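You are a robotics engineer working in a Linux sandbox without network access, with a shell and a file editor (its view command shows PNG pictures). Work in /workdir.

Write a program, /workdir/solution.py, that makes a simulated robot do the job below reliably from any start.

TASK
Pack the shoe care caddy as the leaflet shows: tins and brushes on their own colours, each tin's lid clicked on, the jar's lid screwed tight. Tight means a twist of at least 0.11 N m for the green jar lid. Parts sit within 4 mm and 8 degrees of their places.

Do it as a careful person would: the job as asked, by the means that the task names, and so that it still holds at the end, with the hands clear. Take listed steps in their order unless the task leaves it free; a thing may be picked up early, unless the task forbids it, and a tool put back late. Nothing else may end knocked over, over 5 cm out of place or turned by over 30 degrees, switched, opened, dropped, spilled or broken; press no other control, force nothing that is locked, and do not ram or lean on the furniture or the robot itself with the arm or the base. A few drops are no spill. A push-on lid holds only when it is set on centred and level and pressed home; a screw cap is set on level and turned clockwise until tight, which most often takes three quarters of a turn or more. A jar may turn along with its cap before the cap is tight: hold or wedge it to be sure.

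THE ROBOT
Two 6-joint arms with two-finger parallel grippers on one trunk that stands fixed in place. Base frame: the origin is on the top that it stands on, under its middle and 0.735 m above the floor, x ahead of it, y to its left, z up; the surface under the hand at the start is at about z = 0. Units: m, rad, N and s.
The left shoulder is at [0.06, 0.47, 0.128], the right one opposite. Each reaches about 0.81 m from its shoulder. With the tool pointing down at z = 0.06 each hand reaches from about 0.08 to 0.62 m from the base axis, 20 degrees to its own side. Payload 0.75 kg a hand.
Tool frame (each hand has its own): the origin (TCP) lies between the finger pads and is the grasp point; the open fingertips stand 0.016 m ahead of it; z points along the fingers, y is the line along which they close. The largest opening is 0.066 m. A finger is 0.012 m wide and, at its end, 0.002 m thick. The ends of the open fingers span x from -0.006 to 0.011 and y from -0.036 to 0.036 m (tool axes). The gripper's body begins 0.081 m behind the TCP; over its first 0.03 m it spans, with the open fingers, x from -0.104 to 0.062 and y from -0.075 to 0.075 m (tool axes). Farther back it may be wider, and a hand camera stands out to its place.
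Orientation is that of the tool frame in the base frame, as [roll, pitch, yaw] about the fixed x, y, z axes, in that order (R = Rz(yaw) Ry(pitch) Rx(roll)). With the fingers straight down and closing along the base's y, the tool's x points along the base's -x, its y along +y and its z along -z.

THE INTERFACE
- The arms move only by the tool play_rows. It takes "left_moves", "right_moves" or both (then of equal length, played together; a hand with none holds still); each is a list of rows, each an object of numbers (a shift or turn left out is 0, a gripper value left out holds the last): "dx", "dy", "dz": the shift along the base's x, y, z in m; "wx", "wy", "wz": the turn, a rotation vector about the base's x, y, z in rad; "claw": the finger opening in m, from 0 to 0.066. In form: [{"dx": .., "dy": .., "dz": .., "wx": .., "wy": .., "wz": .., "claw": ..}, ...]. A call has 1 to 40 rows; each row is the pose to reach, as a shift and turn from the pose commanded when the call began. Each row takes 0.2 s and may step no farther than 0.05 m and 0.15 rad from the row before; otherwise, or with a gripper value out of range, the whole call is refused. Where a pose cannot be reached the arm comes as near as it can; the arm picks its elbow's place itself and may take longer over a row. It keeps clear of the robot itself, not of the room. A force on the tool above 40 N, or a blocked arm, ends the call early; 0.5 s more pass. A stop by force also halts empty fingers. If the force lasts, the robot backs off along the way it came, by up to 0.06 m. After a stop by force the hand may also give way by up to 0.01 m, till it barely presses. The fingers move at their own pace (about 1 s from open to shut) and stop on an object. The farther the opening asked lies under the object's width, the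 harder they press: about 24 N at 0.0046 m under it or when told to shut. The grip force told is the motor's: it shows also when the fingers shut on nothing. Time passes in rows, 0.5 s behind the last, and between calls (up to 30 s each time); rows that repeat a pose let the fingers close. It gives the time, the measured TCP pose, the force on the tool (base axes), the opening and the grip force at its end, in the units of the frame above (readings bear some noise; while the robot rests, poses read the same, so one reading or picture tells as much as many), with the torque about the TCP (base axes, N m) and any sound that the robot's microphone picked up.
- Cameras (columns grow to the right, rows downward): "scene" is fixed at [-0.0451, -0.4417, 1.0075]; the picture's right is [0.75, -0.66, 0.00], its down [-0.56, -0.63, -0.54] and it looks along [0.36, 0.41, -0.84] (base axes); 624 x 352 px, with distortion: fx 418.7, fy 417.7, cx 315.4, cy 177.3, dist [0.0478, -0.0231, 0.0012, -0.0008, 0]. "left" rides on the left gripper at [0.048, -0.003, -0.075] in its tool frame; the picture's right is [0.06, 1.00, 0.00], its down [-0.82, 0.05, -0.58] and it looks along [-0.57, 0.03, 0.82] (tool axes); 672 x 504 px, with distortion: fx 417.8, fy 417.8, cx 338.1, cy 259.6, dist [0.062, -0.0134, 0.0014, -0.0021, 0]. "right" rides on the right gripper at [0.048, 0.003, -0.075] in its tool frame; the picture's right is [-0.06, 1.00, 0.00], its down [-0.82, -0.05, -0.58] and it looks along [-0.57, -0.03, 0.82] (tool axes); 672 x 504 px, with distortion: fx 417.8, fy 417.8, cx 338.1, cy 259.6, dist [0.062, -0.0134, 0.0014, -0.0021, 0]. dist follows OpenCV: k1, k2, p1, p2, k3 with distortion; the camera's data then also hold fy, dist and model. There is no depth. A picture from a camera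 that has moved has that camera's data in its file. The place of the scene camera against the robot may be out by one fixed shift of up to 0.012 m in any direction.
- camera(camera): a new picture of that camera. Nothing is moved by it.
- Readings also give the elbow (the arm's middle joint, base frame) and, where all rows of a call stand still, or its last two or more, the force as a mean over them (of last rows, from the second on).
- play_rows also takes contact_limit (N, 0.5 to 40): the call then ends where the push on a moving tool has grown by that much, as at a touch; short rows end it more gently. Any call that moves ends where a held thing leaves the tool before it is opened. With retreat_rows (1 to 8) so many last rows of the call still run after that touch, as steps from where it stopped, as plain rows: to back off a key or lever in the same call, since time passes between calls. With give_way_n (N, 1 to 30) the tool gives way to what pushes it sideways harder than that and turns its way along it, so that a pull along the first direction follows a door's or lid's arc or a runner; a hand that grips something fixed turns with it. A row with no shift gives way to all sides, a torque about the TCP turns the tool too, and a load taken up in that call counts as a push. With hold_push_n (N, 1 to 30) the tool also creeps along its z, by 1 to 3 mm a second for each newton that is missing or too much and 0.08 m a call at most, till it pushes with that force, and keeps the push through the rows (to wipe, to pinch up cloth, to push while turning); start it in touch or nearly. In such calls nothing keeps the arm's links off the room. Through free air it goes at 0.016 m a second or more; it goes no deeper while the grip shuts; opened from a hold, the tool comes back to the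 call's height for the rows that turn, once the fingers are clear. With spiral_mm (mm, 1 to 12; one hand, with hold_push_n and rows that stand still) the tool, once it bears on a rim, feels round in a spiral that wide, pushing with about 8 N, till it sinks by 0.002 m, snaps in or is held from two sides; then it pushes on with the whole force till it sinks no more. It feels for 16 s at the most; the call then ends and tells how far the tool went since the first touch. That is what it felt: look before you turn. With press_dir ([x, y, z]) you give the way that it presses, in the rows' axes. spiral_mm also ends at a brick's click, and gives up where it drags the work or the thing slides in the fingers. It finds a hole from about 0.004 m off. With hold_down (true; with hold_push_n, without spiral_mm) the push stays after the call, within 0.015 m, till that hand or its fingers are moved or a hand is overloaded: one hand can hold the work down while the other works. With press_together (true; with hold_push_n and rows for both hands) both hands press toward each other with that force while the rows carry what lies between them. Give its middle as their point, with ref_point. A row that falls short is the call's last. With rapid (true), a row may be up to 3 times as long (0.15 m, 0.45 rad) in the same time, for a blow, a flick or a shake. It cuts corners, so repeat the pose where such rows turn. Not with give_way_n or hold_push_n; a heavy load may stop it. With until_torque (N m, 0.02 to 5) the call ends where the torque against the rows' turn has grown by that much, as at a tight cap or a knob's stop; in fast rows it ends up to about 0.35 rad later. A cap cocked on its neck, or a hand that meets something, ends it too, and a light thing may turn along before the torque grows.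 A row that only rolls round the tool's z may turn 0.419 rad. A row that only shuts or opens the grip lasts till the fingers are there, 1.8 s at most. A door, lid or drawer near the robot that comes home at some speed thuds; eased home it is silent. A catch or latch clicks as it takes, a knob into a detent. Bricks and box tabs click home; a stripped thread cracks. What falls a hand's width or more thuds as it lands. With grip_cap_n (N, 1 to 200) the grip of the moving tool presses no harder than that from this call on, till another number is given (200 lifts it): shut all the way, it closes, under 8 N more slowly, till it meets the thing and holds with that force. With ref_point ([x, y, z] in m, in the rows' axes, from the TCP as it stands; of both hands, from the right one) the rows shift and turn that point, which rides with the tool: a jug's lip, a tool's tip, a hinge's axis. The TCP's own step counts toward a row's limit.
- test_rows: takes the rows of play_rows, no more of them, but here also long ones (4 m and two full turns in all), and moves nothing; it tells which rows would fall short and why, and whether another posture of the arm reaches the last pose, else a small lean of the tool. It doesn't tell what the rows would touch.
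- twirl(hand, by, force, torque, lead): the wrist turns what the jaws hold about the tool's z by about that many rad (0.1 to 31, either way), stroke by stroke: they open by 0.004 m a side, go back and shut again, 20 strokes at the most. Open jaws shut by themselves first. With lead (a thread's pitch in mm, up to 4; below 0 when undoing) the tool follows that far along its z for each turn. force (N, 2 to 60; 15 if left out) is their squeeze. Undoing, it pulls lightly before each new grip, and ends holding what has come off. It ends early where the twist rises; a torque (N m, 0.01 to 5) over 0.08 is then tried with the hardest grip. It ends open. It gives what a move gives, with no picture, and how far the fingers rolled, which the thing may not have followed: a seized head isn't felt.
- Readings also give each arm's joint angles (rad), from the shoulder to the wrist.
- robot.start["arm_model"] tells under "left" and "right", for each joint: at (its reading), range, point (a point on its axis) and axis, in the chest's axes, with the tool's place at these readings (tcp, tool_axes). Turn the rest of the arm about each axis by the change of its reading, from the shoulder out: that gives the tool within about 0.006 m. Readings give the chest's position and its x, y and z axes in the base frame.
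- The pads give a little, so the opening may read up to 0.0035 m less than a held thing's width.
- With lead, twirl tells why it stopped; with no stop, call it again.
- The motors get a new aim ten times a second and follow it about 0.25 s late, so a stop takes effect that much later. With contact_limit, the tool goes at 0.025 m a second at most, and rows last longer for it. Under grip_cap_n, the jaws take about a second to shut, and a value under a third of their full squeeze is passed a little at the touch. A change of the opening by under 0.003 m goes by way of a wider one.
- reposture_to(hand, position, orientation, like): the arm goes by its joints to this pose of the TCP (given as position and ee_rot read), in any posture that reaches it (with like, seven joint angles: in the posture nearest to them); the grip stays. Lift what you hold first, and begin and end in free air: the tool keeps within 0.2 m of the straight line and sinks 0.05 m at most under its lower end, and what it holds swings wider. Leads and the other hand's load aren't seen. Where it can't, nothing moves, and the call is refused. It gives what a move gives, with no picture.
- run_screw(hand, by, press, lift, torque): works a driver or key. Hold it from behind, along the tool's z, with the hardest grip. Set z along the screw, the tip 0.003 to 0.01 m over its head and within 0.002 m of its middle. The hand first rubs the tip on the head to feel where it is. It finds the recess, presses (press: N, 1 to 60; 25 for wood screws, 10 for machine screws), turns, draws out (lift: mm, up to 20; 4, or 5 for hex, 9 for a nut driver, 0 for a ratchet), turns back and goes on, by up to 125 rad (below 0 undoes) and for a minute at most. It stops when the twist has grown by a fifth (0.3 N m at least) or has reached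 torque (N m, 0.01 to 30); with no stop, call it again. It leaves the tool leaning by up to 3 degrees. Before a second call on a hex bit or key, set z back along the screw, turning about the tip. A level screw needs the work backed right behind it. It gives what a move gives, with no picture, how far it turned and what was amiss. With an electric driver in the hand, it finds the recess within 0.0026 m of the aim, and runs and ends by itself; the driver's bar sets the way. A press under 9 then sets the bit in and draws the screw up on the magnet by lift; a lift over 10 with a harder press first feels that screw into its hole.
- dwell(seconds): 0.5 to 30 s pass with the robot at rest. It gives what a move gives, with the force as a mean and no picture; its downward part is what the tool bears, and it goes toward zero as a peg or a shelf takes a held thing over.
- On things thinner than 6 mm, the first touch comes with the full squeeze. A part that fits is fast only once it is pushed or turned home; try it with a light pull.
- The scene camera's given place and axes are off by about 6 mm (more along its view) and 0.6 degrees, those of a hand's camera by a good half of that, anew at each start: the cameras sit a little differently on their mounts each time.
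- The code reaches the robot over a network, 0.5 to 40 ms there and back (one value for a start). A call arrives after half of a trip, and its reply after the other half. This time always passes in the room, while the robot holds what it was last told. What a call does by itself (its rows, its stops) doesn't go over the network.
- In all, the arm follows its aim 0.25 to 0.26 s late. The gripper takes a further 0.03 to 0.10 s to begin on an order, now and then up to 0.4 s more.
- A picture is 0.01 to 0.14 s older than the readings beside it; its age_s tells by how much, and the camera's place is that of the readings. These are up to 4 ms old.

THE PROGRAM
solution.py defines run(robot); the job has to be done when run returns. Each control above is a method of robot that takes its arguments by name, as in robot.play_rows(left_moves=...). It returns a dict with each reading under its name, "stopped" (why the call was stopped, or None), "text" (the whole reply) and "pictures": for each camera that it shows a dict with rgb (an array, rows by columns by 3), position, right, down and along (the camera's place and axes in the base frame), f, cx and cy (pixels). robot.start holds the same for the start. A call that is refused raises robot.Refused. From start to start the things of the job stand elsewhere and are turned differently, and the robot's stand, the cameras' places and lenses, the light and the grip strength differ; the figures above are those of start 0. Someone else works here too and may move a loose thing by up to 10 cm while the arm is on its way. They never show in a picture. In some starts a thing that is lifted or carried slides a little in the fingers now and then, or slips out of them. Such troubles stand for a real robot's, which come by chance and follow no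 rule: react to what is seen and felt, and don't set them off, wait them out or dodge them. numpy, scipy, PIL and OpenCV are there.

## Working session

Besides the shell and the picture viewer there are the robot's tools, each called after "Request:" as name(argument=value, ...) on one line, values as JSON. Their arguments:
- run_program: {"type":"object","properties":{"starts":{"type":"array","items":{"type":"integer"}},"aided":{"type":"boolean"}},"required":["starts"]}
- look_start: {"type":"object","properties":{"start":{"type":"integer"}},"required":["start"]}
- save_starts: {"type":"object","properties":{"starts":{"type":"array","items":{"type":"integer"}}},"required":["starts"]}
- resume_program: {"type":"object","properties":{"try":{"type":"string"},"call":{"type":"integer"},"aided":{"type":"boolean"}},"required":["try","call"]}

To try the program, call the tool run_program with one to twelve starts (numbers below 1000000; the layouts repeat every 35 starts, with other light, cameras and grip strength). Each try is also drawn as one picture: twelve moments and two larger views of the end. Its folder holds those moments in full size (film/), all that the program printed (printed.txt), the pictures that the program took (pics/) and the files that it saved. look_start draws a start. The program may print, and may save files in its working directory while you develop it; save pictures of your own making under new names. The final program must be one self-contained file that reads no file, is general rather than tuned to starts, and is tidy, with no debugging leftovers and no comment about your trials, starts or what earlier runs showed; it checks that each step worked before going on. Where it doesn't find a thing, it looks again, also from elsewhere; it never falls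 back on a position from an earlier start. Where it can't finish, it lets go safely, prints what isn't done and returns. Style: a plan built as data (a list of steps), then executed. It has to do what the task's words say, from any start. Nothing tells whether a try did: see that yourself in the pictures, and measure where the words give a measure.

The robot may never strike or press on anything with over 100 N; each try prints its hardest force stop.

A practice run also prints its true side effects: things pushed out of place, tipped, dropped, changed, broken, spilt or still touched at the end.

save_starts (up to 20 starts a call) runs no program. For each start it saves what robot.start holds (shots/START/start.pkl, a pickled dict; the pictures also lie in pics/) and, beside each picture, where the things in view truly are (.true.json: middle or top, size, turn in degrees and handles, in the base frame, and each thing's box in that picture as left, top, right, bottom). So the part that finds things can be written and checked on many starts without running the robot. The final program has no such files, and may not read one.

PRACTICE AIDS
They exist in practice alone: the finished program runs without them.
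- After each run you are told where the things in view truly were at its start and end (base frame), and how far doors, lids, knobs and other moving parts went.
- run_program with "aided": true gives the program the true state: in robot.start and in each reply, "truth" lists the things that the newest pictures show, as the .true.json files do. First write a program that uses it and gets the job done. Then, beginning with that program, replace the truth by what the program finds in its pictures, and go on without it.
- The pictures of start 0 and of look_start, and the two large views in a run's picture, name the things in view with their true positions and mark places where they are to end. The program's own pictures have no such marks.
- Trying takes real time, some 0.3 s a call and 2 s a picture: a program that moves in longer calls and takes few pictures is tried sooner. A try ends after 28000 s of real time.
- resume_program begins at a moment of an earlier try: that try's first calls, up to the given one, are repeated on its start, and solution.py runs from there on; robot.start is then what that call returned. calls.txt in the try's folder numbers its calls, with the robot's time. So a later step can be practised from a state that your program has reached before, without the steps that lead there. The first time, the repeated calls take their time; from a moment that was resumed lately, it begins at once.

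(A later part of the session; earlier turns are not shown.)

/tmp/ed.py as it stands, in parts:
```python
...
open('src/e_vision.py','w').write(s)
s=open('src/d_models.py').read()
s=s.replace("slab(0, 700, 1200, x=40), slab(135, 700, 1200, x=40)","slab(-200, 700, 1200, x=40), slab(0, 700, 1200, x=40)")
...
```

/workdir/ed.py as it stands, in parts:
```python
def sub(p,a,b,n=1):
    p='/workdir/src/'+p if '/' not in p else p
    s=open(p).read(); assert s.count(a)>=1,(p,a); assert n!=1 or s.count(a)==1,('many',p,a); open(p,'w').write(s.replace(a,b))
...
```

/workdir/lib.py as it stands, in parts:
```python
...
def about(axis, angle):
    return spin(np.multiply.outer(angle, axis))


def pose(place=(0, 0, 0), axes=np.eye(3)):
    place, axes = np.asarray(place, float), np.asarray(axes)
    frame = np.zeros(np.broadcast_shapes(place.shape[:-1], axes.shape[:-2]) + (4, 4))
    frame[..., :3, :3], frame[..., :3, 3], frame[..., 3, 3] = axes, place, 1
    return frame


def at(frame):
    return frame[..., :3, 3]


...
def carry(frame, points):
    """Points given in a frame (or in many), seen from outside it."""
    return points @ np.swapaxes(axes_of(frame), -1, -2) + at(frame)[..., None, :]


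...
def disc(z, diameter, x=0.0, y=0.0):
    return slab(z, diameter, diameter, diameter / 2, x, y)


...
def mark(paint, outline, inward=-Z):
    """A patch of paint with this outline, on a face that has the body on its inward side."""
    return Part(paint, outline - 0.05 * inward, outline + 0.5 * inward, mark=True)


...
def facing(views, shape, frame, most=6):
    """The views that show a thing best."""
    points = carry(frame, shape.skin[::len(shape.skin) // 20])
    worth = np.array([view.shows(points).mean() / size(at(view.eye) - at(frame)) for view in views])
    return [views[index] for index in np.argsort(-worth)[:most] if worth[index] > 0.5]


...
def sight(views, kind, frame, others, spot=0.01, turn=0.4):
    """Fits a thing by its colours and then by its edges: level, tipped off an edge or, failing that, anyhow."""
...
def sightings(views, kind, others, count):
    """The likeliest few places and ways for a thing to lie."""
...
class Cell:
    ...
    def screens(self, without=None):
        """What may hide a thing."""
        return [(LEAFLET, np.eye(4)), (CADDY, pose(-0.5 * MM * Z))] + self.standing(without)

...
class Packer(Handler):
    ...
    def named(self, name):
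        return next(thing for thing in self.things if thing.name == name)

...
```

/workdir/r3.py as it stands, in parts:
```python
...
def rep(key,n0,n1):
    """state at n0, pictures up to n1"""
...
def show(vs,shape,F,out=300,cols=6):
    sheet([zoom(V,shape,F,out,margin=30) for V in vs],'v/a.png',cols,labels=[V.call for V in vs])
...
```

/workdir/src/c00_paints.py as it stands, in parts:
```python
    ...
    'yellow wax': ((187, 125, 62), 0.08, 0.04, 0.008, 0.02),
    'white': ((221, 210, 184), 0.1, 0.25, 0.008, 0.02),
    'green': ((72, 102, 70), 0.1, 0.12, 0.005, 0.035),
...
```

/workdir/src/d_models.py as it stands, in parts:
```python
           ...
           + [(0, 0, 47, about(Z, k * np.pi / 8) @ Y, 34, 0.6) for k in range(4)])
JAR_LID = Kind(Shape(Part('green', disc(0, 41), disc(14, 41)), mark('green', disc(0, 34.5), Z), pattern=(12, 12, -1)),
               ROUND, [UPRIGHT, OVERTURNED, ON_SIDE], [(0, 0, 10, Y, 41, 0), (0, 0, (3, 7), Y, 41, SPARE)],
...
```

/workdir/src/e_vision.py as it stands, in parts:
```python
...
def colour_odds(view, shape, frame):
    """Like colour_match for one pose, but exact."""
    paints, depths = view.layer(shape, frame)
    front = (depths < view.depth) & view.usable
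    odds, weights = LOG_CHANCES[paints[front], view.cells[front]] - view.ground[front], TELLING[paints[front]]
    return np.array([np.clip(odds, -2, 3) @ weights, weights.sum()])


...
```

```bash
cd /workdir && cat src/h_pack.py
```

```text
# ---------------------------------------------------------------- handling things

LIFT, HOVER, ENTRY = 0.045, 0.006, 0.005
RELAY_COST, TOPPLE_COST = 0.9, 6
THREAD = 4.5 * MM
SEATED = spread([MM, MM, 1.5 * MM], 0.02)


def squared(kind, frame):
    """A round thing's pose, turned about its own axis till its y is level."""
    if kind.turns < ROUND or frame[2, 2] > 0.999:
        return frame
    return frame @ pose(axes=about(Z, np.arctan2(frame[2, 1], frame[2, 0])))


def misfit(thing, frame, goal):
    """The shift of a thing's foot and the turn that would bring it to its goal, or to the nearest twin of that."""
    twists = twist_between(frame, goal @ thing.kind.twins)
    twist = twists[size(twists[:, 3:]).argmin()]
    if thing.kind.turns == ROUND:
        twist[3:] -= (twist[3:] @ goal[:3, 2]) * goal[:3, 2]
    return twist


def likeliest(knocks):
    """Where a pocket most likely is, given where a thing met its rim, and how that tilted it in the fingers."""
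    offsets = np.mgrid[-3:3.1:0.25, -3:3.1:0.25, 0:1].reshape(3, -1).T * MM
    chance = np.exp(-(size(offsets) / (1.6 * MM)) ** 2)
    for place, tilt in knocks:
        away = offsets - place * [1, 1, 0]
        chance *= 1 - 0.6 * np.exp(-(size(away) / (0.8 * MM)) ** 2)
        if size(tilt) > 0.015:
            chance *= 1 + 0.7 * np.tanh(away @ unit(np.cross(tilt, Z)) / MM)
    return offsets[chance.argmax()]


def edge_on(thing, hold):
    """Whether the camera of a hand that holds a thing so would see no more than its edge."""
    return np.ptp(thing.shape.corners @ hold[:3, 1]) < 0.012


def resting(views, thing, others):
    """Fits a standing thing in close views. Where that fits as well, it is taken to sit at home or to rest level."""
    shape, frame = thing.shape, thing.frame
    free = follow_up(views, shape, frame, spread([3 * MM, 3 * MM, 1.5 * MM], [0.04, 0.04, 0.06]),
                     spread([0.012, 0.012, 0.002], [0.06, 0.06, 0.15]), others, carry(frame, shape.middle[None])[0])
    miss, change = misfit(thing, free.frame, thing.home), twist_between(frame, free.frame)
    if size(miss[:3]) < 0.018 and size(miss[3:]) < 0.3:
        rests = [(nudge(free.frame, miss), SEATED), (nudge(frame, misfit(thing, frame, thing.home) * [1, 1, 0, 1, 1, 1]), SEATED)]
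    else:
        rests = [(frame, LEVEL), (nudge(frame, change * [1, 1, 0, 0, 0, 1]), LEVEL), (laid_flat(thing.kind, free.frame), LEVEL)]
    free.merit -= 0.07
    return max([Sighting(views, shape, *rest, others, CLOSE) for rest in rests] + [free],
               key=lambda sighting: sighting.merit)


class Handler(Cell):
    """Plans how a thing gets to its place, takes it and sets it down."""

    def costs(self, arm, thing, frames, lift, grips, widths):
        """What it costs to take or leave a thing at each pose by each grip, and the tool's best pose for that."""
        tools = frames[:, None, None] @ thing.kind.twins[:, None] @ grips
        lean = np.arccos(np.clip(-tools[..., 2, 2], -1, 1))
        roll = np.abs(tools[..., 2, 1])
        cost = np.where((lean < 1.65) & (roll < (0.45 if thing.kind.turns == ROUND else 0.9)), lean ** 2, np.inf)
        for width in np.unique(widths):
            pick = np.isfinite(cost) & (widths == width)
            if not pick.any():
                continue
            q = arm.solve(np.stack([tools[pick], shifted(tools[pick], lift * Z), tools[pick] @ pose(-STANDOFF * Z)], 1))
            extra = np.where(np.ptp(q, axis=1).max(1) < 0.9, strain(arm, q).max(1), np.inf)
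            able = np.isfinite(extra)
            extra[able] += 0.3 * stride(q[able, 0], arm.q) * (arm.held is thing)
            if able.any():
                gaps = self.gaps(arm, q[able].reshape(-1, 6), hand_balls(width), thing, parked=True)
                gaps = gaps.reshape(able.sum(), 3, -1).min(1)
                extra[able] += np.where(gaps.min(1) > 0, 0.5 * (np.maximum(1 - gaps / 0.016, 0) ** 2).sum(1), np.inf)
            cost[pick] += extra
        for failed in (tool for owner, tool in self.shunned if owner is arm):
            cost += 1.5 * np.exp(-size(twist_between(failed, tools) / np.repeat([0.025, 0.4], 3)) ** 2)
        return cost.min(1), np.take_along_axis(tools, cost.argmin(1)[:, None, :, None, None], 1)[:, 0]

    def spots(self, thing, near, rests=None, count=9):
        """Poses in which a thing may be put down for a while: on clear, level ground between the arms or near by."""
        shape, kind = thing.shape, thing.kind
        places = np.mgrid[-0.27:0.2:0.015, -0.48:0.48:0.02, 0:1].reshape(3, -1).T
        places[:, 2] = floor_at(places)
        bodies = self.furniture()[1:] + self.standing(thing)
        room = np.min([other.height(carry(inverse(frame), places + height * Z))
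                       for other, frame in bodies if other is not CADDY for height in (0.005, 0.025)]
                      + [part.height(places * [1, 1, 0] + 0.028 * Z) for part in CADDY.solids[1:]], 0)
        brink = np.abs(np.maximum(MAT.corners.min(0) - places, places - MAT.corners.max(0))[:, :2].max(1))
        frames = []
        overturned = thing.frame is None or thing.frame[2, 2] < -0.5
        for rest in rests or kind.rests[(kind.rests[:, 2, 2] > -0.5) | overturned][kind is HORN:]:
            body = (shape.corners - shape.middle) @ rest.T
            span, foot = (size(part[:, :2]).max() for part in (body, body[body[:, 2] < body[:, 2].min() + 3 * MM]))
            cost = np.where((room > span + 0.01) & (brink > foot + 0.006), -4 * np.minimum(room - span, 0.06), np.inf)
            cost += np.minimum(np.abs(places[:, 1]), 0.1 + size(places - near) / 2) + np.abs(places[:, 0] + 0.17) / 3
            yaws = max(12 // kind.turns, 1) if rest[2, 2] > 0.999 else 12
            axes = about(Z, np.arange(yaws) * 30 * DEG) @ rest
            for _ in range(count if yaws < 12 else count // 2):
                if np.isfinite(cost.min()):
                    place = places[cost.argmin()]
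                    frames += list(pose(place - body[:, 2].min() * Z - axes @ shape.middle, axes))
                    cost[size(places - place) < 0.06] = np.inf
        return np.array(frames).reshape(-1, 4, 4)

    def taken(self, thing):
        """Whether something else lies in a thing's place."""
        body = carry(thing.home, thing.shape.skin)
        return any(other.shape.height(carry(inverse(other.frame), body)).min() < -3 * MM for other in self.things
                   if other.frame is not None and other not in (thing, thing.under) and other.under is not thing)

    def prices(self, thing, frames, lift, pick, room=TAKING):
        """Costs and tool poses for the picked grips, first by the left arm and then by the right."""
        kind = thing.kind
        parts = [self.costs(arm, thing, frames, lift, kind.grips[pick], gape(kind.widths[pick], room)) for arm in self.arms]
        return np.hstack([cost + kind.costs[pick] for cost, _ in parts]), np.hstack([tools for _, tools in parts])

    def first_leg(self, thing, aside=False):
        """The start of the cheapest way home by the usual grips or, if that is poor, by any grip that can be had."""
        usual = thing.kind.usual
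        leg = self.leg_by(thing, aside, usual)
        if leg is None or leg[-1] > 2 * SPARE:
            take = self.prices(thing, thing.frame[None], LIFT, usual | True)[0].reshape(2, -1).min(0)
            take[usual] = np.inf
            leg = self.leg_by(thing, aside, usual | np.isfinite(take) & (take <= np.sort(take)[:40][-1]))
        return leg

    def leg_by(self, thing, aside, pick):
        """Plans a way home, direct or with stops; returns the first arm, width, tool pose and stop, and the whole cost."""
        kind, place = thing.kind, at(thing.frame)
        (take,), (tools,) = self.prices(thing, thing.frame[None], LIFT, pick)
        if np.isinf(take.min()) or not aside and self.taken(thing):
            return None
        (leave,), _ = self.prices(thing, thing.entry[None], thing.depth + 0.012, pick, LEAVING)
        direct, stops = leave + (np.inf if aside else 0), [None] * len(take)
        if kind.topples and thing.frame[2, 2] < 0.5:
            tips = shifted(self.spots(thing, place, kind.topples), 8 * MM * Z)
            if len(tips):
                tipping = self.prices(thing, tips, LIFT, pick, LEAVING)[0] + TOPPLE_COST
                stops = [tips[tip] if tipping[tip, grip] < direct[grip] else None for grip, tip in enumerate(tipping.argmin(0))]
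                direct, leave = np.minimum(direct, tipping.min(0)), np.minimum(leave, tipping.min(0))
        spots = self.spots(thing, place) if (take + direct).min() > RELAY_COST + 0.4 else []
        spots = spots[size(at(spots) - place) > 0.1] if aside else spots
        if len(spots):
            stay = self.prices(thing, spots, LIFT, pick)[0]
            onward = leave = np.minimum(leave, 20) if aside else leave
            for _ in range(3):
                via = stay + (stay + onward).min(1, keepdims=True) + RELAY_COST
                onward = np.minimum(leave, via.min(0))
            stops = [spots[spot] if via[spot, grip] < direct[grip] else stops[grip] for grip, spot in enumerate(via.argmin(0))]
            direct = np.minimum(direct, via.min(0))
        grip, total = (take + direct).argmin(), (take + direct).min()
        if np.isinf(total):
            return None
        return self.arms[grip // pick.sum()], kind.widths[pick][grip % pick.sum()], tools[grip], stops[grip], total

    def face(self, arm, tool):
        """Brings a hand's camera, if it can, to see the flat side of what a tool at this pose pinches."""
        outward = unit(at(tool) - arm.model.base)
        x, y, _ = outward + tool[:3, 1] * np.sign(tool[:3, 1] @ outward)
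        return self.visit(arm, at(tool) - 0.04 * Z, 0.23, np.arctan2(y, x) / DEG, 45)

    def looks(self, arm, thing):
        """Views of a thing by this arm and, if that is out to watch, by the other."""
        return [self.look(each, thing) for each in (arm, self.other(arm)) if each is arm or not each.parked]

    def refit(self, arm, thing):
        """Looks at a standing thing from close by and corrects its pose; gives it up if it is not there."""
        seen = resting(self.looks(arm, thing), thing, self.screens(thing))
        note('refit', thing, seen, thing.frame)
        moved = size(at(seen.frame) - at(thing.frame)) > 4 * MM
        if seen.share < (0.7 if seen.odds < -0.5 else 0.55 if moved else 0.35) or seen.pattern < 0:
            thing.lose()
        else:
            thing.frame = seen.frame

    def refit_held(self, arm):
        """Looks at the held thing and corrects how it sits in the fingers; returns its pose."""
        thing = arm.held
        if not arm.gripping:
            raise Trouble(thing.name + ' is not in the fingers')
        views, tool = self.looks(arm, thing), arm.tool()
        axes, slide = np.kron(np.eye(2), axes_of(tool)), max(6 * MM, 0.2 * thing.shape.reach)
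        doubt, wide = (axes @ spread([shift, 0.5 * MM, shift], [0.02, turn, 0.02]) @ axes.T
                       for shift, turn in ((2 * MM, 0.08), (slide, 0.25)))
        seen = follow_up(views, thing.shape, tool @ arm.grip, doubt, wide, self.screens(), carry(tool, PAD[None])[0])
        note('held', thing, seen, tool @ arm.grip)
        arm.grip = inverse(tool) @ seen.frame
        return seen.frame

    def approach(self, arm, thing, tool, opening):
        """Brings the tool to a pose at a thing, as corrected by a last look; returns the corrected pose."""
        hold = inverse(thing.frame) @ tool
        self.tried, arm.sounds = [(arm, tool)], ''
        self.park(self.other(arm))
        aside = edge_on(thing, hold) and self.face(arm, tool)
        if not aside:
            self.travel(arm, arm.solve(tool @ pose(-STANDOFF * Z)), opening)
        self.refit(arm, thing)
        change = np.ones(6) if thing.frame is None else misfit(thing, tool @ inverse(hold), thing.frame)
        if size(change[:3]) > 0.012 or size(change[3:]) > 0.2:
            self.tried = []
            thing.lose()
            raise Trouble(thing.name + ' is not where it was')
        tool = nudge(tool @ inverse(hold), change) @ hold
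        if aside:
            self.travel(arm, arm.solve(tool @ pose(-STANDOFF * Z)), opening)
        self.glide(arm, tool @ pose(-0.016 * Z))
        landing = Landing(arm, -0.016 * tool[:3, 2])
        for _ in range(4):
            landing.go(tool)
            if not 2 * MM < size(at(tool) - at(arm.tool())) < 8 * MM:
                break
            landing.ended_at(arm.tool())
        note('at grip', twist_between(tool, arm.tool()) * 1e3)
        if size(at(tool) - at(arm.tool())) > 4 * MM:
            raise Trouble('the hand does not get to the ' + thing.name)
        return tool

    def take(self, arm, thing, width, tool):
        hold = inverse(thing.frame) @ tool
        tool = self.approach(arm, thing, tool, gape(width, TAKING))
        if np.ptp(carry(thing.frame, thing.shape.corners)[:, 2]) < 9 * MM:
            self.glide(arm, shifted(arm.tool(), -5 * MM * Z), 2 * MM, touching=True)
        arm.claw(0, grip_cap_n=200)
        slip = twist_between(tool, arm.tool())
        closing = tool[:3, 1]
        centred = nudge(tool, np.r_[(slip[:3] @ closing) * closing, slip[3:] - (slip[3:] @ closing) * closing])
        arm.held, arm.width, arm.grip = thing, width, inverse(arm.tool()) @ centred @ inverse(hold)
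        thing.lose()
        note('closed', arm.opening * 1e3, width * 1e3, arm.reply[arm.side + '_grip_force'])
        if not arm.gripping:
            raise Trouble(thing.name + ' is not in the fingers')
        self.glide(arm, shifted(arm.tool(), LIFT * Z))

    def lower(self, arm, landing, goal, height, touching):
        """Brings the held thing down to this height over its goal; returns what is then seen to be amiss."""
        frame, hold = arm.tool() @ arm.grip, inverse(arm.grip)
        aim = nudge(frame, misfit(arm.held, frame, shifted(goal, height * Z)))
        landing.go(aim @ hold)
        if touching:
            self.touched()
        miss = misfit(arm.held, self.refit_held(arm), goal)
        error = twist_between(aim, arm.tool() @ inverse(hold)) * ([1, 1, 0, 0, 0, 1] if touching else 1)
        landing.ended_at(nudge(aim, error) @ hold)
        note('  lower', height * 1e3, 'miss', miss * 1e3, 'arm', error[:3] * 1e3)
        return miss

    def sink(self, arm, goal, miss):
        """Lowers the held thing to its goal, a short way at a time, as long as it follows; returns the way left."""
        left = -miss[2]
        for step in range(4):
            if left < 1.2 * MM or 'snap' in arm.sounds:
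                break
            self.glide(arm, shifted(arm.tool(), -min(left + 2 * MM, 0.015) * Z), 3 * MM, touching=True)
            self.touched()
            before, left = left, -misfit(arm.held, self.refit_held(arm), goal)[2]
            note('  down', misfit(arm.held, arm.tool() @ arm.grip, goal) * 1e3)
            if step and before - left < 2 * MM:
                break
        return left

    def leaving(self, arm, frames, depth):
        """What it costs to leave the held thing at each pose, and the tool's pose there."""
        width = gape(np.array([arm.width]), LEAVING)
        cost, tools = self.costs(arm, arm.held, shifted(frames, 2.5 * MM * Z), depth + 0.01, inverse(arm.grip)[None], width)
        return cost[:, 0], tools[:, 0]

    def bring(self, arm, goal, depth):
        """Carries the held thing to above its goal, anew if it has slid in the fingers."""
        for _ in range(3):
            (cost,), (tool,) = self.leaving(arm, goal[None], depth)
            if not np.isfinite(cost):
                raise Trouble('the grip does not suit the place')
            self.tried, grip = self.tried[:1] + [(arm, tool)], arm.grip
            self.travel(arm, arm.solve(shifted(tool, (depth + 0.022) * Z)))
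            if edge_on(arm.held, inverse(grip)) and self.other(arm).parked:
                self.face(self.other(arm), tool)
            self.refit_held(arm)
            if size(twist_between(grip, arm.grip)[3:]) < 0.15:
                return

    def set_down(self, arm, goal):
        """Sets the held thing on the floor or at home; where it meets a rim there, it tries beside."""
        thing = arm.held
        depth = thing.depth * (size(at(goal) - at(thing.entry)) < MM)
        self.bring(arm, goal, depth)
        first_grip = arm.grip
        landing, miss, knocks, arm.sounds = Landing(arm, 0.016 * Z), np.ones(6), [], ''
        for _ in range(16):
            offset = likeliest(knocks)
            for _ in range(3):
                if size(miss[:2]) < 3.5 * MM and size(miss[3:]) < 0.05:
                    break
                miss = self.lower(arm, landing, goal, depth + HOVER, False)
            grip = arm.grip
            miss = self.lower(arm, landing, shifted(goal, offset), max(depth - ENTRY, -1.5 * MM), True)
            miss[:3] -= offset
            if -miss[2] < depth - 1.5 * MM or not depth:
                if self.sink(arm, goal, miss) < max(3 * MM, depth - 0.012) or not depth:
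                    return
            if 'snap' in arm.sounds:
                return
            knocks.append((-miss[:3], axes_of(arm.tool()) @ twist_between(grip, arm.grip)[3:]))
            miss = misfit(thing, arm.tool() @ arm.grip, goal)
            if size(twist_between(first_grip, arm.grip)[3:]) > 0.3:
                break
        raise Trouble(thing.name + ' does not go in')

    def let_go(self, arm):
        thing = arm.held
        thing.frame, arm.held = arm.tool() @ arm.grip, None
        arm.claw(gape(arm.width, LEAVING))
        self.withdraw(arm, thing)

    def put_away(self, arm):
        """Puts the held thing down wherever its grip allows; at worst in a pose that it will not keep, or from a height."""
        thing = arm.held
        self.glide(arm, shifted(arm.tool(), (thing.depth + 0.015) * Z))
        self.refit_held(arm)
        self.park(self.other(arm))
        askew = [tool_axes() @ axes_of(arm.grip)]
        for rests, height in ((None, 0), (None, 0.005), (askew, 0), (askew, 0.01), (askew, 0.025)):
            spots = shifted(self.spots(thing, at(arm.tool()), rests), height * Z)
            cost = self.leaving(arm, spots, 0)[0]
            if np.isfinite(cost).any():
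                self.set_down(arm, spots[cost.argmin()])
                return self.let_go(arm)
        raise Trouble('no room for the ' + thing.name)

    def withdraw(self, arm, thing):
        """Backs off a thing and sees how it stands; a lid that was heard to snap is home."""
        self.glide(arm, arm.tool() @ pose(-STANDOFF * Z))
        if thing.under is not None and 'snap' in arm.sounds:
            thing.frame, thing.packed, thing.fast = thing.home, True, True
        else:
            self.refit(arm, thing)

    def at_home(self, thing):
        miss = misfit(thing, thing.frame, thing.home)
        sunk = THREAD if thing.kind is JAR_LID else 0
        return size(miss[:2]) < 4 * MM and -3.5 * MM < miss[2] < 3.5 * MM + sunk and size(miss[3:]) < 6 * DEG
```

```bash
cd /workdir && cat src/b_arm.py; cat dev0.py; cat sm.sh st.sh nl.sh par.sh build.sh
```

```text
# ---------------------------------------------------------------- arms

UPPER_ARM = np.array([0.06, 0.0, 0.3])
FOREARM, HAND = 0.3, 0.2
FLANGE = np.array([[0.0, 0.0, 1.0], [0.0, 1.0, 0.0], [-1.0, 0.0, 0.0]])
REAL_JOINTS = [0, 1, 3, 4, 5, 6]
COUNT = 0.00154
STIFFNESS = np.array([90.0, 300.0, 250.0, 80.0, 45.0, 12.0])
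RUN_UP = np.array([8, 14, 12, 8, 8, 8]) * 1e-3
LEVERS = np.array([0.5, 0.5, 0.4, 0.22, 0.22, 0.12])
WIDE = 0.066
CADDY_GUESS = np.array([0.33, 0.0, 0.0])


class Trouble(Exception):
    """A step did not go as meant; it may be tried anew."""


def chain(q):
    """Tool pose, elbow and wrist, all measured from the shoulder."""
    q = np.asarray(q)
    upper = about(Z, q[..., 0]) @ about(Y, q[..., 1])
    fore = upper @ about(Y, q[..., 2] - np.pi / 2)
    hand = fore @ about(X, q[..., 3]) @ about(Y, q[..., 4]) @ about(X, q[..., 5])
    elbow = upper @ UPPER_ARM
    wrist = elbow + FOREARM * fore[..., 0]
    return pose(wrist + HAND * hand[..., 0], hand @ FLANGE), elbow, wrist


def unchain(tool):
    """Elbow-up joint angles for tool poses measured from the shoulder; nan where out of reach."""
    wrist = at(tool) - HAND * tool[..., :3, 2]
    out, far, upper = np.hypot(wrist[..., 0], wrist[..., 1]), size(wrist), size(UPPER_ARM)
    kink = np.arctan2(UPPER_ARM[0], UPPER_ARM[2])
    cosine = (far ** 2 - upper ** 2 - FOREARM ** 2) / (2 * upper * FOREARM)
    bend = np.arccos(np.clip(cosine, -1, 1))
    waist = np.arctan2(wrist[..., 1], wrist[..., 0])
    lean = np.arctan2(out, wrist[..., 2]) - np.arctan2(FOREARM * np.sin(bend), upper + FOREARM * np.cos(bend))
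    fore = about(Z, waist) @ about(Y, lean + bend - np.pi / 2)
    m = np.swapaxes(fore, -1, -2) @ axes_of(tool) @ FLANGE.T
    q = np.stack([waist, lean - kink, bend + kink, np.arctan2(m[..., 1, 0], -m[..., 2, 0]),
                  np.arccos(np.clip(m[..., 0, 0], -1, 1)), np.arctan2(m[..., 0, 1], m[..., 0, 2])], -1)
    return np.where((np.abs(cosine) < 1)[..., None], q, np.nan)


def dead_band(q):
    """How far each motor's aim must lead before its joint slides; the shoulder's grows with its load."""
    return np.array([3.0, 3.0 + 40 * size(chain(q)[2][:2]), 6.0, 2.5, 3.0, 3.0]) * 1e-3


class ArmModel:
    """Where an arm's camera truly is at given joint readings, learnt from every sight of the caddy.

    Unknown are the six joints' zeros, the shoulder's place and the camera's seat on the hand.
    """

    def __init__(self, base, mount):
        self.first_base, self.first_mount, self.sights = base, mount, []
        self.prior = np.diag(np.r_[0.05, 0.03, 0.03, 0.06, 0.05, 0.06, 0.04, 0.04, 0.008,
                                   [0.004] * 3, [0.006] * 3] ** -2.0)
        self.errors, self.settled, self.doubt = np.zeros(15), np.zeros(15), np.linalg.inv(self.prior)

    @property
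    def offsets(self):
        return self.errors[:6]

    @property
    def base(self):
        return self.first_base + self.errors[6:9]

    @property
    def mount(self):
        return nudge(self.first_mount, self.errors[9:])

    def eyes(self, q):
        """For rows of readings: the camera's poses, their slopes by the unknowns, and their scatter."""
        errors = self.errors + np.vstack([np.zeros(15), 1e-5 * np.eye(15)])[:, None]
        eyes = shifted(chain(q + errors[..., :6])[0], self.first_base + errors[..., 6:9]) \
            @ nudge(self.first_mount, errors[..., 9:])
        slopes = np.moveaxis(twist_between(eyes[0], eyes[1:]), 0, -1) / 1e-5
        scatter = slopes[..., :6] @ np.swapaxes(slopes[..., :6], 1, 2) * (0.6 * COUNT) ** 2
        return eyes[0], slopes, scatter + spread(0.2 * MM, 5e-4)

    def expect(self, q):
        """The camera's pose at these readings, and the doubt about it."""
        (eye,), (slopes,), (scatter,) = self.eyes(q[None])
        return eye, slopes @ self.doubt @ slopes.T + scatter

    def learn(self, q, eye, known):
        self.sights.append((q, eye, known))
        q, seen, known = map(np.array, zip(*self.sights))
        for attempt in range(3):
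            eyes, slopes, scatter = self.eyes(q)
            misses = twist_between(eyes, seen)
            weights = np.linalg.solve(np.eye(6) + known @ scatter, known)
            if attempt:
                weights /= 1 + np.einsum('ni,nij,nj->n', misses, weights, misses)[:, None, None] / 20
            self.doubt = np.linalg.inv(self.prior + (np.swapaxes(slopes, 1, 2) @ weights @ slopes).sum(0))
            pull = np.einsum('nia,nij,nj->a', slopes, weights, misses)
            self.errors = self.errors + self.doubt @ (pull - self.prior @ (self.errors - self.settled))

    def loosen(self):
        """Allows for the caddy having slid and turned a little since the last sight of it."""
        slides = np.zeros((3, 15))
        slides[:, 6:9], slides[2, 0] = [0.4 * MM * X, 0.4 * MM * Y, 0.002 * np.cross(Z, self.base)], 0.002
        self.settled, self.sights, self.doubt = self.errors, [], self.doubt + slides.T @ slides
        self.prior = np.linalg.inv(self.doubt)


class Arm:
    """One arm. Angles are the read ones, mirrored for the left arm; poses are true ones, in the caddy's frame.

    The motors' friction gives each joint a dead band. Moves lead the aim by that band and
    then take it back, so that the joint lands on its mark and does not creep afterwards.
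    """

    def __init__(self, robot, side):
        model = robot.start['arm_model'][side]
        self.robot, self.side, self.reply = robot, side, robot.start
        self.mirror = np.array([-1, 1, 1, -1, 1, -1]) if side == 'left' else np.ones(6)
        self.limits = np.sort(np.array(model['range'])[REAL_JOINTS] * self.mirror[:, None], 1)
        self.shoulder = np.add(model['point'][1], robot.start['chest position'])
        self.slack = np.zeros(6)
        self.model = ArmModel(self.shoulder - CADDY_GUESS, self.read_mount())
        self.drift, self.gain = np.eye(4), None
        self.held, self.grip, self.width, self.sounds = None, np.eye(4), 0.0, ''
        self.rest = np.array([0.3, -0.15, 1.45, 0.0, 1.75, 0.0]) * [self.mirror[0], 1, 1, 1, 1, 1]

    def read_mount(self):
        read = pose(self.reply[self.side + '_position'],
                    Rotation.from_euler('xyz', self.reply[self.side + '_ee_rot']).as_matrix())
        return inverse(read) @ picture_pose(self.reply['pictures'][self.side])

    @property
    def q(self):
        return np.array(self.reply[self.side + '_joint angles'])[REAL_JOINTS] * self.mirror

    @property
    def opening(self):
        return self.reply[self.side + '_opening']

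    @property
    def parked(self):
        return size((self.q - self.rest) * LEVERS) < 0.03

    @property
    def gripping(self):
        return max(self.width - 0.006, 0.0005) < self.opening < self.width + 0.005

    def ask(self, control, **arguments):
        try:
            reply = getattr(self.robot, control)(**arguments)
        except self.robot.Refused as refusal:
            raise Trouble(str(refusal))
        self.sounds += str(reply.get('heard') or '')
        return reply

    def tool(self, q=None):
        q = self.q if q is None else q
        return self.drift @ shifted(chain(q + self.model.offsets)[0], self.model.base)

    def solve(self, tool):
        return unchain(shifted(inverse(self.drift) @ tool, -self.model.base)) - self.model.offsets

    def line(self, start, end, step):
        """Joint angles along the straight way between two tool poses."""
        twist = twist_between(start, end)
        count = int(max(size(twist[:3]), 0.15 * size(twist[3:])) / step) + 3
        return self.solve(nudge(start, np.outer(np.arange(1, count + 1) / count, twist)))

    def play(self, aims, claw=None, **options):
        """Sends joint aims as rows, in as many calls as it takes; returns why it stopped, if it did."""
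        frames = chain(np.vstack([self.q + self.slack, aims]))[0]
        rows = [frames[0]]
        for end in frames[1:]:
            start, twist = rows[-1], twist_between(rows[-1], end)
            count = int(max(size(twist[:3]) / 0.045, size(twist[3:]) / 0.14)) + 1
            rows += [nudge(start, twist * (i + 1) / count) for i in range(count)]
        while len(rows) > 1:
            twists = twist_between(rows[0], np.array(rows[1:41]))
            twists = twists[np.maximum.accumulate(size(twists[:, 3:])) < 2.95]
            rows = rows[len(twists):]
            moves = [dict(zip(('dx', 'dy', 'dz', 'wx', 'wy', 'wz'), map(float, twist))) for twist in twists]
            if claw is not None:
                moves = [dict(move, claw=float(claw)) for move in moves]
            self.reply = self.ask('play_rows', **{self.side + '_moves': moves}, **options)
            if self.reply['stopped']:
                return self.reply['stopped']
        return None

    def claw(self, opening, **options):
        self.reply = self.ask('play_rows', **{self.side + '_moves': [{'claw': float(opening)}] * 2}, **options)

    def follow(self, path, touching=False, rest=2, **options):
        """Runs along joint angles. When touching, what is left short stays on the books as a push."""
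        start, path = self.q, np.atleast_2d(path)
        mark, way, aims = start.copy(), np.zeros(6), []
        for q in path:
            moved = np.abs(q - mark) > 0.6 * COUNT
            way, mark = np.where(moved, np.sign(q - mark), way), np.where(moved, q, mark)
            aims.append(q + way * dead_band(q))
        stopped = self.play(aims + [aims[-1]] * rest + [path[-1]], **options)
        left = path[-1] - self.q
        slid = (way != 0) & (np.abs(self.q - start) > COUNT)
        self.slack = np.zeros(6) if stopped else left if touching else np.where(slid, 0, left - way * np.abs(left))
        return stopped

    def press(self, force):
        """Bears straight down with this force (N) by the spring of the joints, then eases off; returns why it stopped."""
        q = self.q
        levers = (at(self.tool(q + 1e-4 * np.eye(6))) - at(self.tool()))[:, 2] / 1e-4
        lead = -levers * force / STIFFNESS - np.sign(levers) * (np.abs(levers) > 0.1) * dead_band(q)
        stopped = self.play(q + np.outer([0.3, 0.5, 0.65, 0.8, 0.9, 1, 1, 1, 1, 0.6, 0.2, 0], lead))
        self.slack = np.zeros(6) if stopped else q - self.q
        return stopped

    def twist(self, sink, torque):
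        """Rolls the hand clockwise, sinking so far per rad. Where the torque rises, it creeps on till it bears that much.

        Returns the torque that it bore at rest, or 0 if the wrist came to its end.
        """
        roll, borne = np.eye(6)[5], 0.0
        angles = np.arange(0.1, self.limits[5, 1] - 0.45 - self.q[5], 0.1)
        path = self.solve(shifted(self.tool(), -sink * np.outer(angles, Z))) + np.outer(angles, roll)
        if self.follow(path, until_torque=0.8 * torque):
            for q in self.q + np.outer(np.arange(0.025, 0.41, 0.025), roll):
                self.follow(q, touching=True)
                borne = -np.dot(self.reply[self.side + '_moment'], chain(self.q)[0][:3, 2])
                note('   creep', self.q[5] * 1e3, q[5] * 1e3, '%.3f' % borne)
                if abs(borne) > torque:
                    break
        return abs(borne)


class Landing:
    """Approaches of one place, each with all joints sliding the same way. The arm's misses there are averaged out."""

    def __init__(self, arm, back):
        self.arm, self.back, self.way, self.aim, self.tries = arm, back, None, None, []

    def go(self, tool):
        arm = self.arm
        goal, top = arm.solve(np.array([tool, shifted(tool, self.back)]))
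        if not np.isfinite(goal + top).all():
            raise Trouble('out of reach')
        if self.way is None:
            self.way = np.where(goal - top > -0.002, 1, -1)
        misses = [aim - arm.solve(reached) for aim, reached in self.tries[-4:]]
        self.aim = goal + sum(misses) / max(len(misses), 1)
        run_up = self.way * np.maximum(np.abs(goal - top), RUN_UP)
        stopped = arm.follow(self.aim - np.outer([1, 1, 0.8, 0.6, 0.48, 0.38, 0.3, 0.22, 0.15, 0.1, 0.05, 0], run_up), True)
        if stopped:
            raise Trouble(stopped)

    def ended_at(self, tool):
        self.tries.append((self.aim, tool))
# ---- dev only
import sys,pickle,time,traceback; sys.path.insert(0,'/workdir')
np.set_printoptions(linewidth=200,suppress=True,precision=1)
LOG=open('notes.txt','w',buffering=1); DEV={'n':0,'calls':0,'t':0,'truth':{}}
def say(*a): print('%4d %5.0f'%(DEV['calls'],DEV['t']),*[('%.2f'%x if isinstance(x,(float,np.floating)) else x) for x in a],file=LOG)
TN={'first dauber':'dauber brush','second dauber':'dauber brush','horn':'pocket horn','eraser':'suede eraser','stick':'proofing stick','black brush':'black travel brush','beige brush':'beige travel brush','jar':'shoe cream jar','jar lid':'green jar lid','block':'drying block'}
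for c in('red','blue','yellow'): TN[c+' tin']=c+' wax tin'; TN[c+' lid']=c+' wax lid'
def offset():
    L,R=DEV['cell'].arms; off=(L.shoulder-L.model.base+R.shoulder-R.model.base)/2
    return np.array([min((.358,.308),key=lambda x:abs(x-off[0])),min((.042,-.008),key=lambda x:abs(x-off[1])),0])
def vs_truth(thing,frame):
    mid=carry(frame,thing.shape.middle[None])[0]; c=[t for t in DEV.get('last_truth') or [] if t['name']==TN[thing.name]]
    if not c: return ''
    t=min(c,key=lambda t:size(np.array(t['centre'])-offset()-mid))
    return 'err %s tilt %.0f/%d'%((mid-np.array(t['centre'])+offset())*1e3,np.arccos(frame[2,2].clip(-1,1))/DEG,t['tilt'])
def note(tag,*a):
    if a and isinstance(a[0],Thing) and len(a)==3:
      thing,seen,before=a
      for view in seen.views[:1 if tag=='review' else 2]:
        DEV['n']+=1; im=view.rgb[...,::-1].copy()
        oth=DEV['cell'].screens(thing)
        for u in view.contour(thing.shape,seen.frame,oth)[1]: cv2.circle(im,tuple(np.rint(u*8).astype(int).tolist()),6,(0,255,0),-1,cv2.LINE_AA,3)
        for u in view.contour(CADDY,np.eye(4),[(thing.shape,seen.frame)]+oth[2:])[1]: cv2.circle(im,tuple(np.rint(u*8).astype(int).tolist()),6,(255,255,0),-1,cv2.LINE_AA,3)
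        cv2.imwrite('p%03d.jpg'%DEV['n'],im[::-1,::-1])
        pickle.dump(dict(png=cv2.imencode('.jpg',view.rgb,[1,97,cv2.IMWRITE_JPEG_SAMPLING_FACTOR,cv2.IMWRITE_JPEG_SAMPLING_FACTOR_444])[1].tobytes(),n=DEV['n'],tag=tag,name=thing.name,eye=view.eye,focus=view.focus,centre=view.centre,free=np.packbits(view.free),frame=seen.frame,before=before,tool=view.arm.tool(),gain=view.arm.gain,opening=view.arm.opening,cad=view.share,truth=DEV.get('last_truth'),off=offset(),others=[(t.name,t.frame) for t in DEV['cell'].things if t.frame is not None and t is not thing]),open('views.pkl','ab'))
        say('   ',tag,'p%d'%DEV['n'],thing.name,'cad',view.share,'sh',seen.share,'od',seen.odds,'move',twist_between(before,seen.frame)*1e3,vs_truth(thing,seen.frame))
    elif tag=='packer':
        DEV['cell']=a[0]
        if DEV.get('state'): restore(a[0],DEV['state'])
    elif tag=='STEP':
        say(tag,*a); keep(DEV['cell'])
        if a[1] in CFG.get('stop_at',()) or DEV['calls']>DEV.get('first',0)+CFG.get('calls',1e9): raise Trouble('dev stop')
    elif tag=='found':
        say('found; cpu',time.process_time())
        for t in DEV['cell'].things: say('  ',t.name,None if t.frame is None else at(t.frame)*1e3,'' if t.frame is None else vs_truth(t,t.frame))
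    else: say(tag,*a)
CFG=eval(open('/workdir/dev.cfg').read())
def keep(C):
    pickle.dump(dict(calls=DEV['calls'],n=DEV['n'],bare=C.landmark is not CADDY,shunned=[(a.side,t) for a,t in C.shunned],things=[(t.frame,t.last_seen,t.packed,t.fast) for t in C.things],
      arms=[dict(slack=a.slack,drift=a.drift,gain=a.gain,model=a.model.__dict__,reply={k:v for k,v in a.reply.items() if k not in('pictures','truth')}) for a in C.arms]),open('state%d.pkl'%DEV['calls'],'wb'))
def restore(C,S):
    DEV['calls']=DEV['first']=S['calls']; DEV['n']=S['n']; C.landmark=BARE_CADDY if S['bare'] else CADDY; C.shunned=[(C.arms[s=='right'],t) for s,t in S['shunned']]
    for t,v in zip(C.things,S['things']): t.frame,t.last_seen,t.packed,t.fast=v
    for a,v in zip(C.arms,S['arms']): a.model.__dict__.update(v.pop('model')); a.__dict__.update(v)
    C.survey=lambda:[]; C.stranded=lambda order:[]; loc=C.locate
    def first(*a): C.locate=loc
    C.locate=first
DICE=np.random.default_rng(); _travel=Cell.travel
def travel(self,arm,goal,claw=None):
    t=arm.held; p=CFG.get('drop',{}); done=DEV.setdefault('dropped',[])
    if t is not None and t.name not in done and DICE.random()<p.get(t.name,p.get('any',0)):
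        path=self.route(arm,goal,self.hand(arm,arm.opening)) if np.isfinite(goal).all() else None
        if path is not None:
            done.append(t.name); k=int(DICE.random()**1.5*.8*len(path))+1; arm.follow(path[:k],rest=0); say('INJECT',t.name,at(arm.tool()@arm.grip)*1e3)
            arm.claw(min(arm.opening+DICE.uniform(.004,.008),WIDE)); arm.claw(0); raise Trouble('the held thing left the tool (injected)')
    _travel(self,arm,goal,claw)
Cell.travel=travel
_place=Packer.place
def place(self,thing):
    done=DEV.setdefault('turned',[])
    if thing.name in CFG.get('overturn',()) and thing.name not in done:
        done.append(thing.name); self.find(thing); say('OVERTURN',thing.name)
        if thing.under is not None: thing.frame=thing.frame@flipped(X,thing.shape.middle[2]/MM)
        else:
            k=thing.kind; pick=k.usual|True; tips=shifted(self.spots(thing,at(thing.frame),[about(Y,130*DEG),about(Y,140*DEG)]),8*MM*Z)
            (take,),(tools,)=self.prices(thing,thing.frame[None],LIFT,pick); c=self.prices(thing,tips,LIFT,pick,LEAVING)[0]+take; i,g=np.unravel_index(c.argmin(),c.shape)
            if np.isfinite(c.min()): self.move(thing,(self.arms[g//len(pick)],k.widths[g%len(pick)],tools[g],tips[i],c.min()))
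    _place(self,thing)
Packer.place=place
if CFG.get('only'): PLAN=[s for s in PLAN if s[1] in CFG['only']]
class Watched:
    def __init__(s,robot): s.r=robot; s.start=robot.start; s.Refused=robot.Refused; s.log=open('log.pkl','ab')
    def __getattr__(s,name):
        def call(**kw):
            if DEV['calls']>DEV.get('most',1300): raise SystemError('too many calls')
            r=getattr(s.r,name)(**kw); DEV['calls']+=1; DEV['t']=r.get('t',DEV['t'])
            if r.get('truth') is not None and r.get('pictures'): DEV['last_truth']=r['truth']
            pickle.dump((name,kw,{k:v for k,v in r.items() if k not in('pictures','truth')}),s.log)
            if r.get('stopped'): say('  STOPPED',r['stopped'][:110])
            if r.get('heard'): say('  SOUND',r['heard'])
            return r
        return call
_run=run
def run(robot):
    W=Watched(robot)
    if len(robot.start.get('pictures') or ())<3:
        W.start=dict(robot.start,arm_model=pickle.load(open('/workdir/shots/35/start.pkl','rb'))['arm_model'],pictures={s:robot.camera(camera=s)['pictures'][s] for s in('left','right')})
        if CFG.get('state'): DEV['state']=pickle.load(open('/workdir/runs/%s_start%s/state%s.pkl'%tuple(CFG['state'].split(':')),'rb'))
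    try: _run(W)
    except Exception: say(traceback.format_exc()); raise
    finally: say('END cpu',time.process_time())
#!/bin/bash
# sm.sh run starts : legs and troubles, compact
r=$1; shift
for s in "$@"; do echo "== $s"; awk '
/ LEG /{sub(/^ *[0-9]+ +[0-9]+ +LEG /,"",$0); gsub(/\.[0-9]*/,""); gsub(/ +/," "); gsub(/\[ /,"["); sub(/ z \[[^]]*\]/,""); sub(/ from/,""); sub(/ to home/,""); sub(/ (left|right) /," &"); sub(/ left /,"L"); sub(/ right /,"R"); leg=$0; if(show){printf "%s; ",leg; leg=""}; next}
/INJECT|TROUBLE|FAILED/{ if(/injected/) next; n=$1; $1=$2=""; sub(/TROUBLE/,""); sub(/stopped in row [0-9]+ \([a-z]+ hand\): /,""); sub(/; the commanded.*| \(the readings.*/,""); gsub(/\.[0-9]*/,""); gsub(/ +/," "); if($0==last){printf "+"; next}; last=$0; if(leg!="")printf "\n%s; ",leg; leg=""; printf "%s%s; ",n,$0; show=1; next}
/ STEP /{ t=$4 $5 $6; if(t!=step) show=0; step=t}
END{print ""}' runs/${r}_start$s/notes.txt; done
#!/bin/bash
# st.sh run [starts]: troubles and ends
r=$1; shift
for d in $( [ $# -gt 0 ] && for s in $@; do echo runs/${r}_start$s; done || ls -d runs/${r}_start*); do
echo "== ${d##*start}: $(grep -E "TROUBLE|RECOVER|STOPPED|END|Error|SOUND" $d/notes.txt | grep -v "torque grew\|SOUND snap$" | sed 's/  */ /g; s/^ //; s/^\([0-9]*\) [0-9]* /\1 /; s/TROUBLE //' | cut -c1-90 | uniq -c | sed 's/^ *1 //; s/^ *\([0-9]*\) \([0-9]* [a-zA-Z]\)/\1x \2/' | tr '\n' ';' | cut -c1-900) $(cat $d/printed.txt | tr '\n' ';' | cut -c1-300)"
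done
#!/bin/bash
# nl.sh run:start from to [regex] : notes between call numbers
awk -v a=$2 -v b=$3 '$1>=a && $1<=b' runs/${1%%:*}_start${1##*:}/notes.txt | grep -E "${4:-.}" | sed 's/  */ /g; s/^ //; s/^\([0-9]*\) [0-9]* /\1 /; s/\[ /[/g; s/ \]/]/g' | cut -c1-${5:-150}
#!/bin/bash
export OMP_NUM_THREADS=1 OPENBLAS_NUM_THREADS=1
python3 $1 0 1 2 3 5 6 > /tmp/a.txt 2>&1 & python3 $1 8 9 12 21 27 29 >/tmp/b.txt 2>&1; wait; cat /tmp/a.txt /tmp/b.txt
#!/bin/bash
# usage: build.sh [extra files]  -> lib.py (sources only) and solution.py (sources + extras)
cd /workdir
: > lib.py
for f in src/*.py; do cat $f >> lib.py; printf '\n\n' >> lib.py; done
if [ $# -gt 0 ]; then cat lib.py "$@" > solution.py; fi
```

```bash
cd /workdir && cat r3.py t6.py f12.py; cat ed.py; cat /tmp/t.py | head -30
```

```text
from rp import *
import stt
def rep(key,n0,n1):
    """state at n0, pictures up to n1"""
    C=stt.state(key,n0); R=Replay.__new__(Replay); R.run,R.st=key.split(':'); R.dir='/workdir/runs/%s_start%s/'%(R.run,R.st); R.log=loadall(R.dir+'log.pkl')
    R.start=pickle.load(open('/workdir/shots/35/start.pkl','rb'))
    fs=sorted((f for f in glob.glob(R.dir+'pics/*.png') if '/000_' not in f),key=lambda f:int(f.split('/')[-1].split('_')[0])); pics=dict(zip([i for i,x in enumerate(R.log) if x[0]=='camera'],fs))
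    def camera(camera):
        f=pics[R.i][:-4]; p=json.load(open(f+'.json')); p=dict(R.start['pictures'][camera],**{k:p[k] for k in ('f','fy','cx','cy','dist') if k in p}); p['rgb']=cv2.imread(f+'.png')[...,::-1].copy(); return {'pictures':{camera:p}}
    R.camera=camera; by={A.side:A for A in C.arms}
    for A in C.arms: A.robot=R
    def go(a,b):
        out=[]
        for R.i in range(C.n,b):
            name,kw,r=R.log[R.i]
            if name!='camera':
                for A in C.arms: A.reply=r
            elif R.i>=a: V=C.look(by[kw['camera']]); V.call=R.i+1; out.append(V)
        return out
    return C,go
def show(vs,shape,F,out=300,cols=6):
    sheet([zoom(V,shape,F,out,margin=30) for V in vs],'v/a.png',cols,labels=[V.call for V in vs])
if __name__=='__main__':
  for key,n0,a,b,name,c in (('029:38',140,160,273,'red lid',(.09-.358,.164-.042,.005)),('029:53',135,150,255,'beige brush',(.296-.308,-.512+.008,.017)),('029:38',710,710,820,'jar',(.264,.348,.025)),('029:53',705,720,846,'red lid',(.07-.308,.109+.008,.005))):
    C,go=rep(key,n0,b); th=C.named(name); print(key,name,'last',th.last_seen is not None and at(th.last_seen)*1e3, th.frame is not None); th.frame=None; vs=go(a,b)
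    F=pose(np.array(c)-th.shape.middle); fv=facing(vs,th.shape,F); print('  views',len(vs),'facing',[V.call for V in fv])
    for g in sightings(vs,th.kind,C.screens(),6): print('   ',carry(g.frame,th.shape.middle[None])[0]*1e3,'up %.2f sh %.2f od %.1f merit %.2f'%(g.frame[2,2],g.share,g.odds,g.merit))
    if fv: show(fv,th.shape,F); import os; os.rename('v/a.png','v/a%s%d.png'%(key[-2:],n0))
from r3 import *
for key,n0,a,b,name in (('029:38',140,160,220,'red lid'),('029:53',135,150,200,'beige brush'),('029:53',705,720,790,'red lid'),('029:45',104,120,200,'black brush'),('029:45',1244,1255,1272,'jar lid'),('029:38',710,710,740,'jar')):
    C,go=rep(key,n0,b); th=C.named(name); th.frame=None; vs=go(a,b); print(key,name,len(vs))
    for g in sorted(sightings(vs,th.kind,C.screens(),6),key=lambda g:-g.merit)[:3]: print('   ',carry(g.frame,th.shape.middle[None])[0]*1e3,'up %.2f sh %.2f od %.1f pat %.1f merit %.2f'%(g.frame[2,2],g.share,g.odds,g.pattern,g.merit))
from data import *
import time
for s in map(int,sys.argv[1:]):
    C=load(s); t0=time.time(); txt=''
    for A in C.arms:
        own=[V for V in C.views if V.side==A.side]; A.gain=matched_gain(own)
        for V in own:
            V.read_colours(A.gain)
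            V.furnish(C.furniture(),True)
    for least,count in((1.05,3),(.9,4),(.75,6)): d=C.recognise(C.views,least,count)
    for th in C.things:
        if th.frame is None: continue
        m=carry(th.frame,th.shape.middle[None])[0]; t=min([t for t in C.truth if t['name']==TN[th.name]],key=lambda t:size(m-t['c'])); e=size(m-t['c'])*1e3; tl=np.arccos(th.frame[2,2].clip(-1,1))/DEG
        if e>2.5 or abs(tl-t['tilt'])>4: txt+=' | %s e%.0f tilt %.0f/%d'%(th.name,e,tl,t['tilt'])
    for h in C.things:
      if 'lid' in h.name and h.frame is not None:
        vs=facing(C.views,h.shape,h.frame); F=laid_flat(h.kind,h.frame if h.frame[2,2]>0 else h.frame@h.kind.flip)
        txt+=' %s:'%h.name[0]+'/'.join('%.2f'%Sighting(vs,h.shape,G,LEVEL,C.screens(h)).share for G in (F,F@h.kind.flip))
    print(s,'time %.0f'%(time.time()-t0),'missing',[t.name for t in C.missing()],['%.2f'%g.merit for g in d],txt,flush=True)
def sub(p,a,b,n=1):
    p='/workdir/src/'+p if '/' not in p else p
    s=open(p).read(); assert s.count(a)>=1,(p,a); assert n!=1 or s.count(a)==1,('many',p,a); open(p,'w').write(s.replace(a,b))
def between(p,a,b,new):
    p='/workdir/src/'+p if '/' not in p else p
    s=open(p).read(); i=s.index(a); j=s.index(b,i+1) if b else len(s); open(p,'w').write(s[:i]+new+s[j:])
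import pickle,sys,os
sys.path.insert(0,'/workdir'); os.chdir('/tmp')
import solution as S
s0=pickle.load(open('/workdir/shots/35/start.pkl','rb'))
class R:
    class Refused(Exception): pass
    start=dict(s0,pictures={})
    def camera(s,camera): return s0
    def play_rows(s,**k): print('moves'); raise SystemExit
S.run(R())
```

```bash
cd /workdir && ./st.sh 029; ./nl.sh 029:38 0 2000 "STEP|TROUBLE|found" 100 | tail -40
```

```text
== 38: 71 black brush is not where it was;80 black brush is not in the fingers;273 red lid is not to be found;344 STOPPED stopped in row 7 (left hand): the held thing left the tool; the commanded pose;344 stopped in row 7 (left hand): the held thing left the tool; the commanded pose is now ;466 red lid is not to be found;587 red lid is not to be found;708 red lid is not to be found;820 jar is not to be found;929 jar is not to be found;936 jar is not where it was;1048 jar is not to be found;1157 jar is not to be found;1168 END cpu 301.59; Not done: place red lid;Not done: click red lid;Not done: place jar;Not done: place jar lid;Not done: screw jar lid;
52 found; cpu 25.18
52 STEP place black brush
71 TROUBLE black brush is not where it was
71 STEP place black brush
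80 TROUBLE black brush is not in the fingers
81 STEP place black brush
102 STEP place beige brush
123 STEP place red tin
141 STEP place red lid
273 TROUBLE red lid is not to be found
273 STEP place red lid
344 TROUBLE stopped in row 7 (left hand): the held thing left the tool; the commanded pose is now th
345 STEP place red lid
466 TROUBLE red lid is not to be found
466 STEP place red lid
587 TROUBLE red lid is not to be found
587 STEP place red lid
708 TROUBLE red lid is not to be found
708 STEP place jar
820 TROUBLE jar is not to be found
820 STEP place jar
929 TROUBLE jar is not to be found
929 STEP place jar
936 TROUBLE jar is not where it was
936 STEP place jar
1048 TROUBLE jar is not to be found
1048 STEP place jar
1157 TROUBLE jar is not to be found
```

```bash
cd /workdir && cat > e1.py <<'E'
from ed import *
sub('d_models.py',"mark('green', disc(0, 34.5), Z)","mark('green', disc(0, 35), Z)")
sub('c00_paints.py',"'white': ((221, 210, 184), 0.1, 0.25, 0.008, 0.02)","'white': ((218, 206, 177), 0.1, 0.25, 0.008, 0.028)")
E
python3 e1.py && ./build.sh dev0.py && cat > t7.py <<'E'
from r3 import *
C,go=rep('029:38',710,820); th=C.named('jar'); th.frame=None; vs=go(710,820)
c=(.264,.348,.025); F=pose(np.array(c)-th.shape.middle); fv=facing(vs,th.shape,F); print(len(vs),[V.call for V in fv])
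best=max((sight(fv,th.kind,F@pose(axes=about(Z,a)),C.screens(),0.005,0.2) for a in (0,.4,.8,1.2)),key=lambda g:g.merit)
print(at(best.frame),best.share,best.odds,[ (V.call,np.round(colour_odds(V,th.shape,best.frame))) for V in fv])
for n in (8,14,len(vs)):
  print(n)
  for g in sorted(sightings(vs[:n],th.kind,C.screens(),6),key=lambda g:-g.merit)[:3]: print('   ',carry(g.frame,th.shape.middle[None])[0]*1e3,'up %.2f sh %.2f od %.1f pat %.1f merit %.2f'%(g.frame[2,2],g.share,g.odds,g.pattern,g.merit))
show(fv,th.shape,best.frame)
E
OMP_NUM_THREADS=1 python3 t7.py
```

```text
51 [712, 716, 738, 788, 734, 714]
[ 0.3  0.3 -0. ] 0.8684696216897579 -0.03701352940534181 [(712, array([-43., 412.])), (716, array([-28., 489.])), (738, array([-115.,  342.])), (788, array([ -7., 248.])), (734, array([ 37., 329.])), (714, array([ 60., 775.]))]
8
14
    [264.5 348.1  24.2] up 1.00 sh 0.88 od -0.1 pat 0.0 merit 0.86
51
    [-348.2 -591.8   22.1] up 0.00 sh 0.11 od 0.8 pat 0.0 merit 0.13
    [-359.  -614.3   22. ] up -0.00 sh 0.15 od -0.1 pat 0.0 merit 0.03
```

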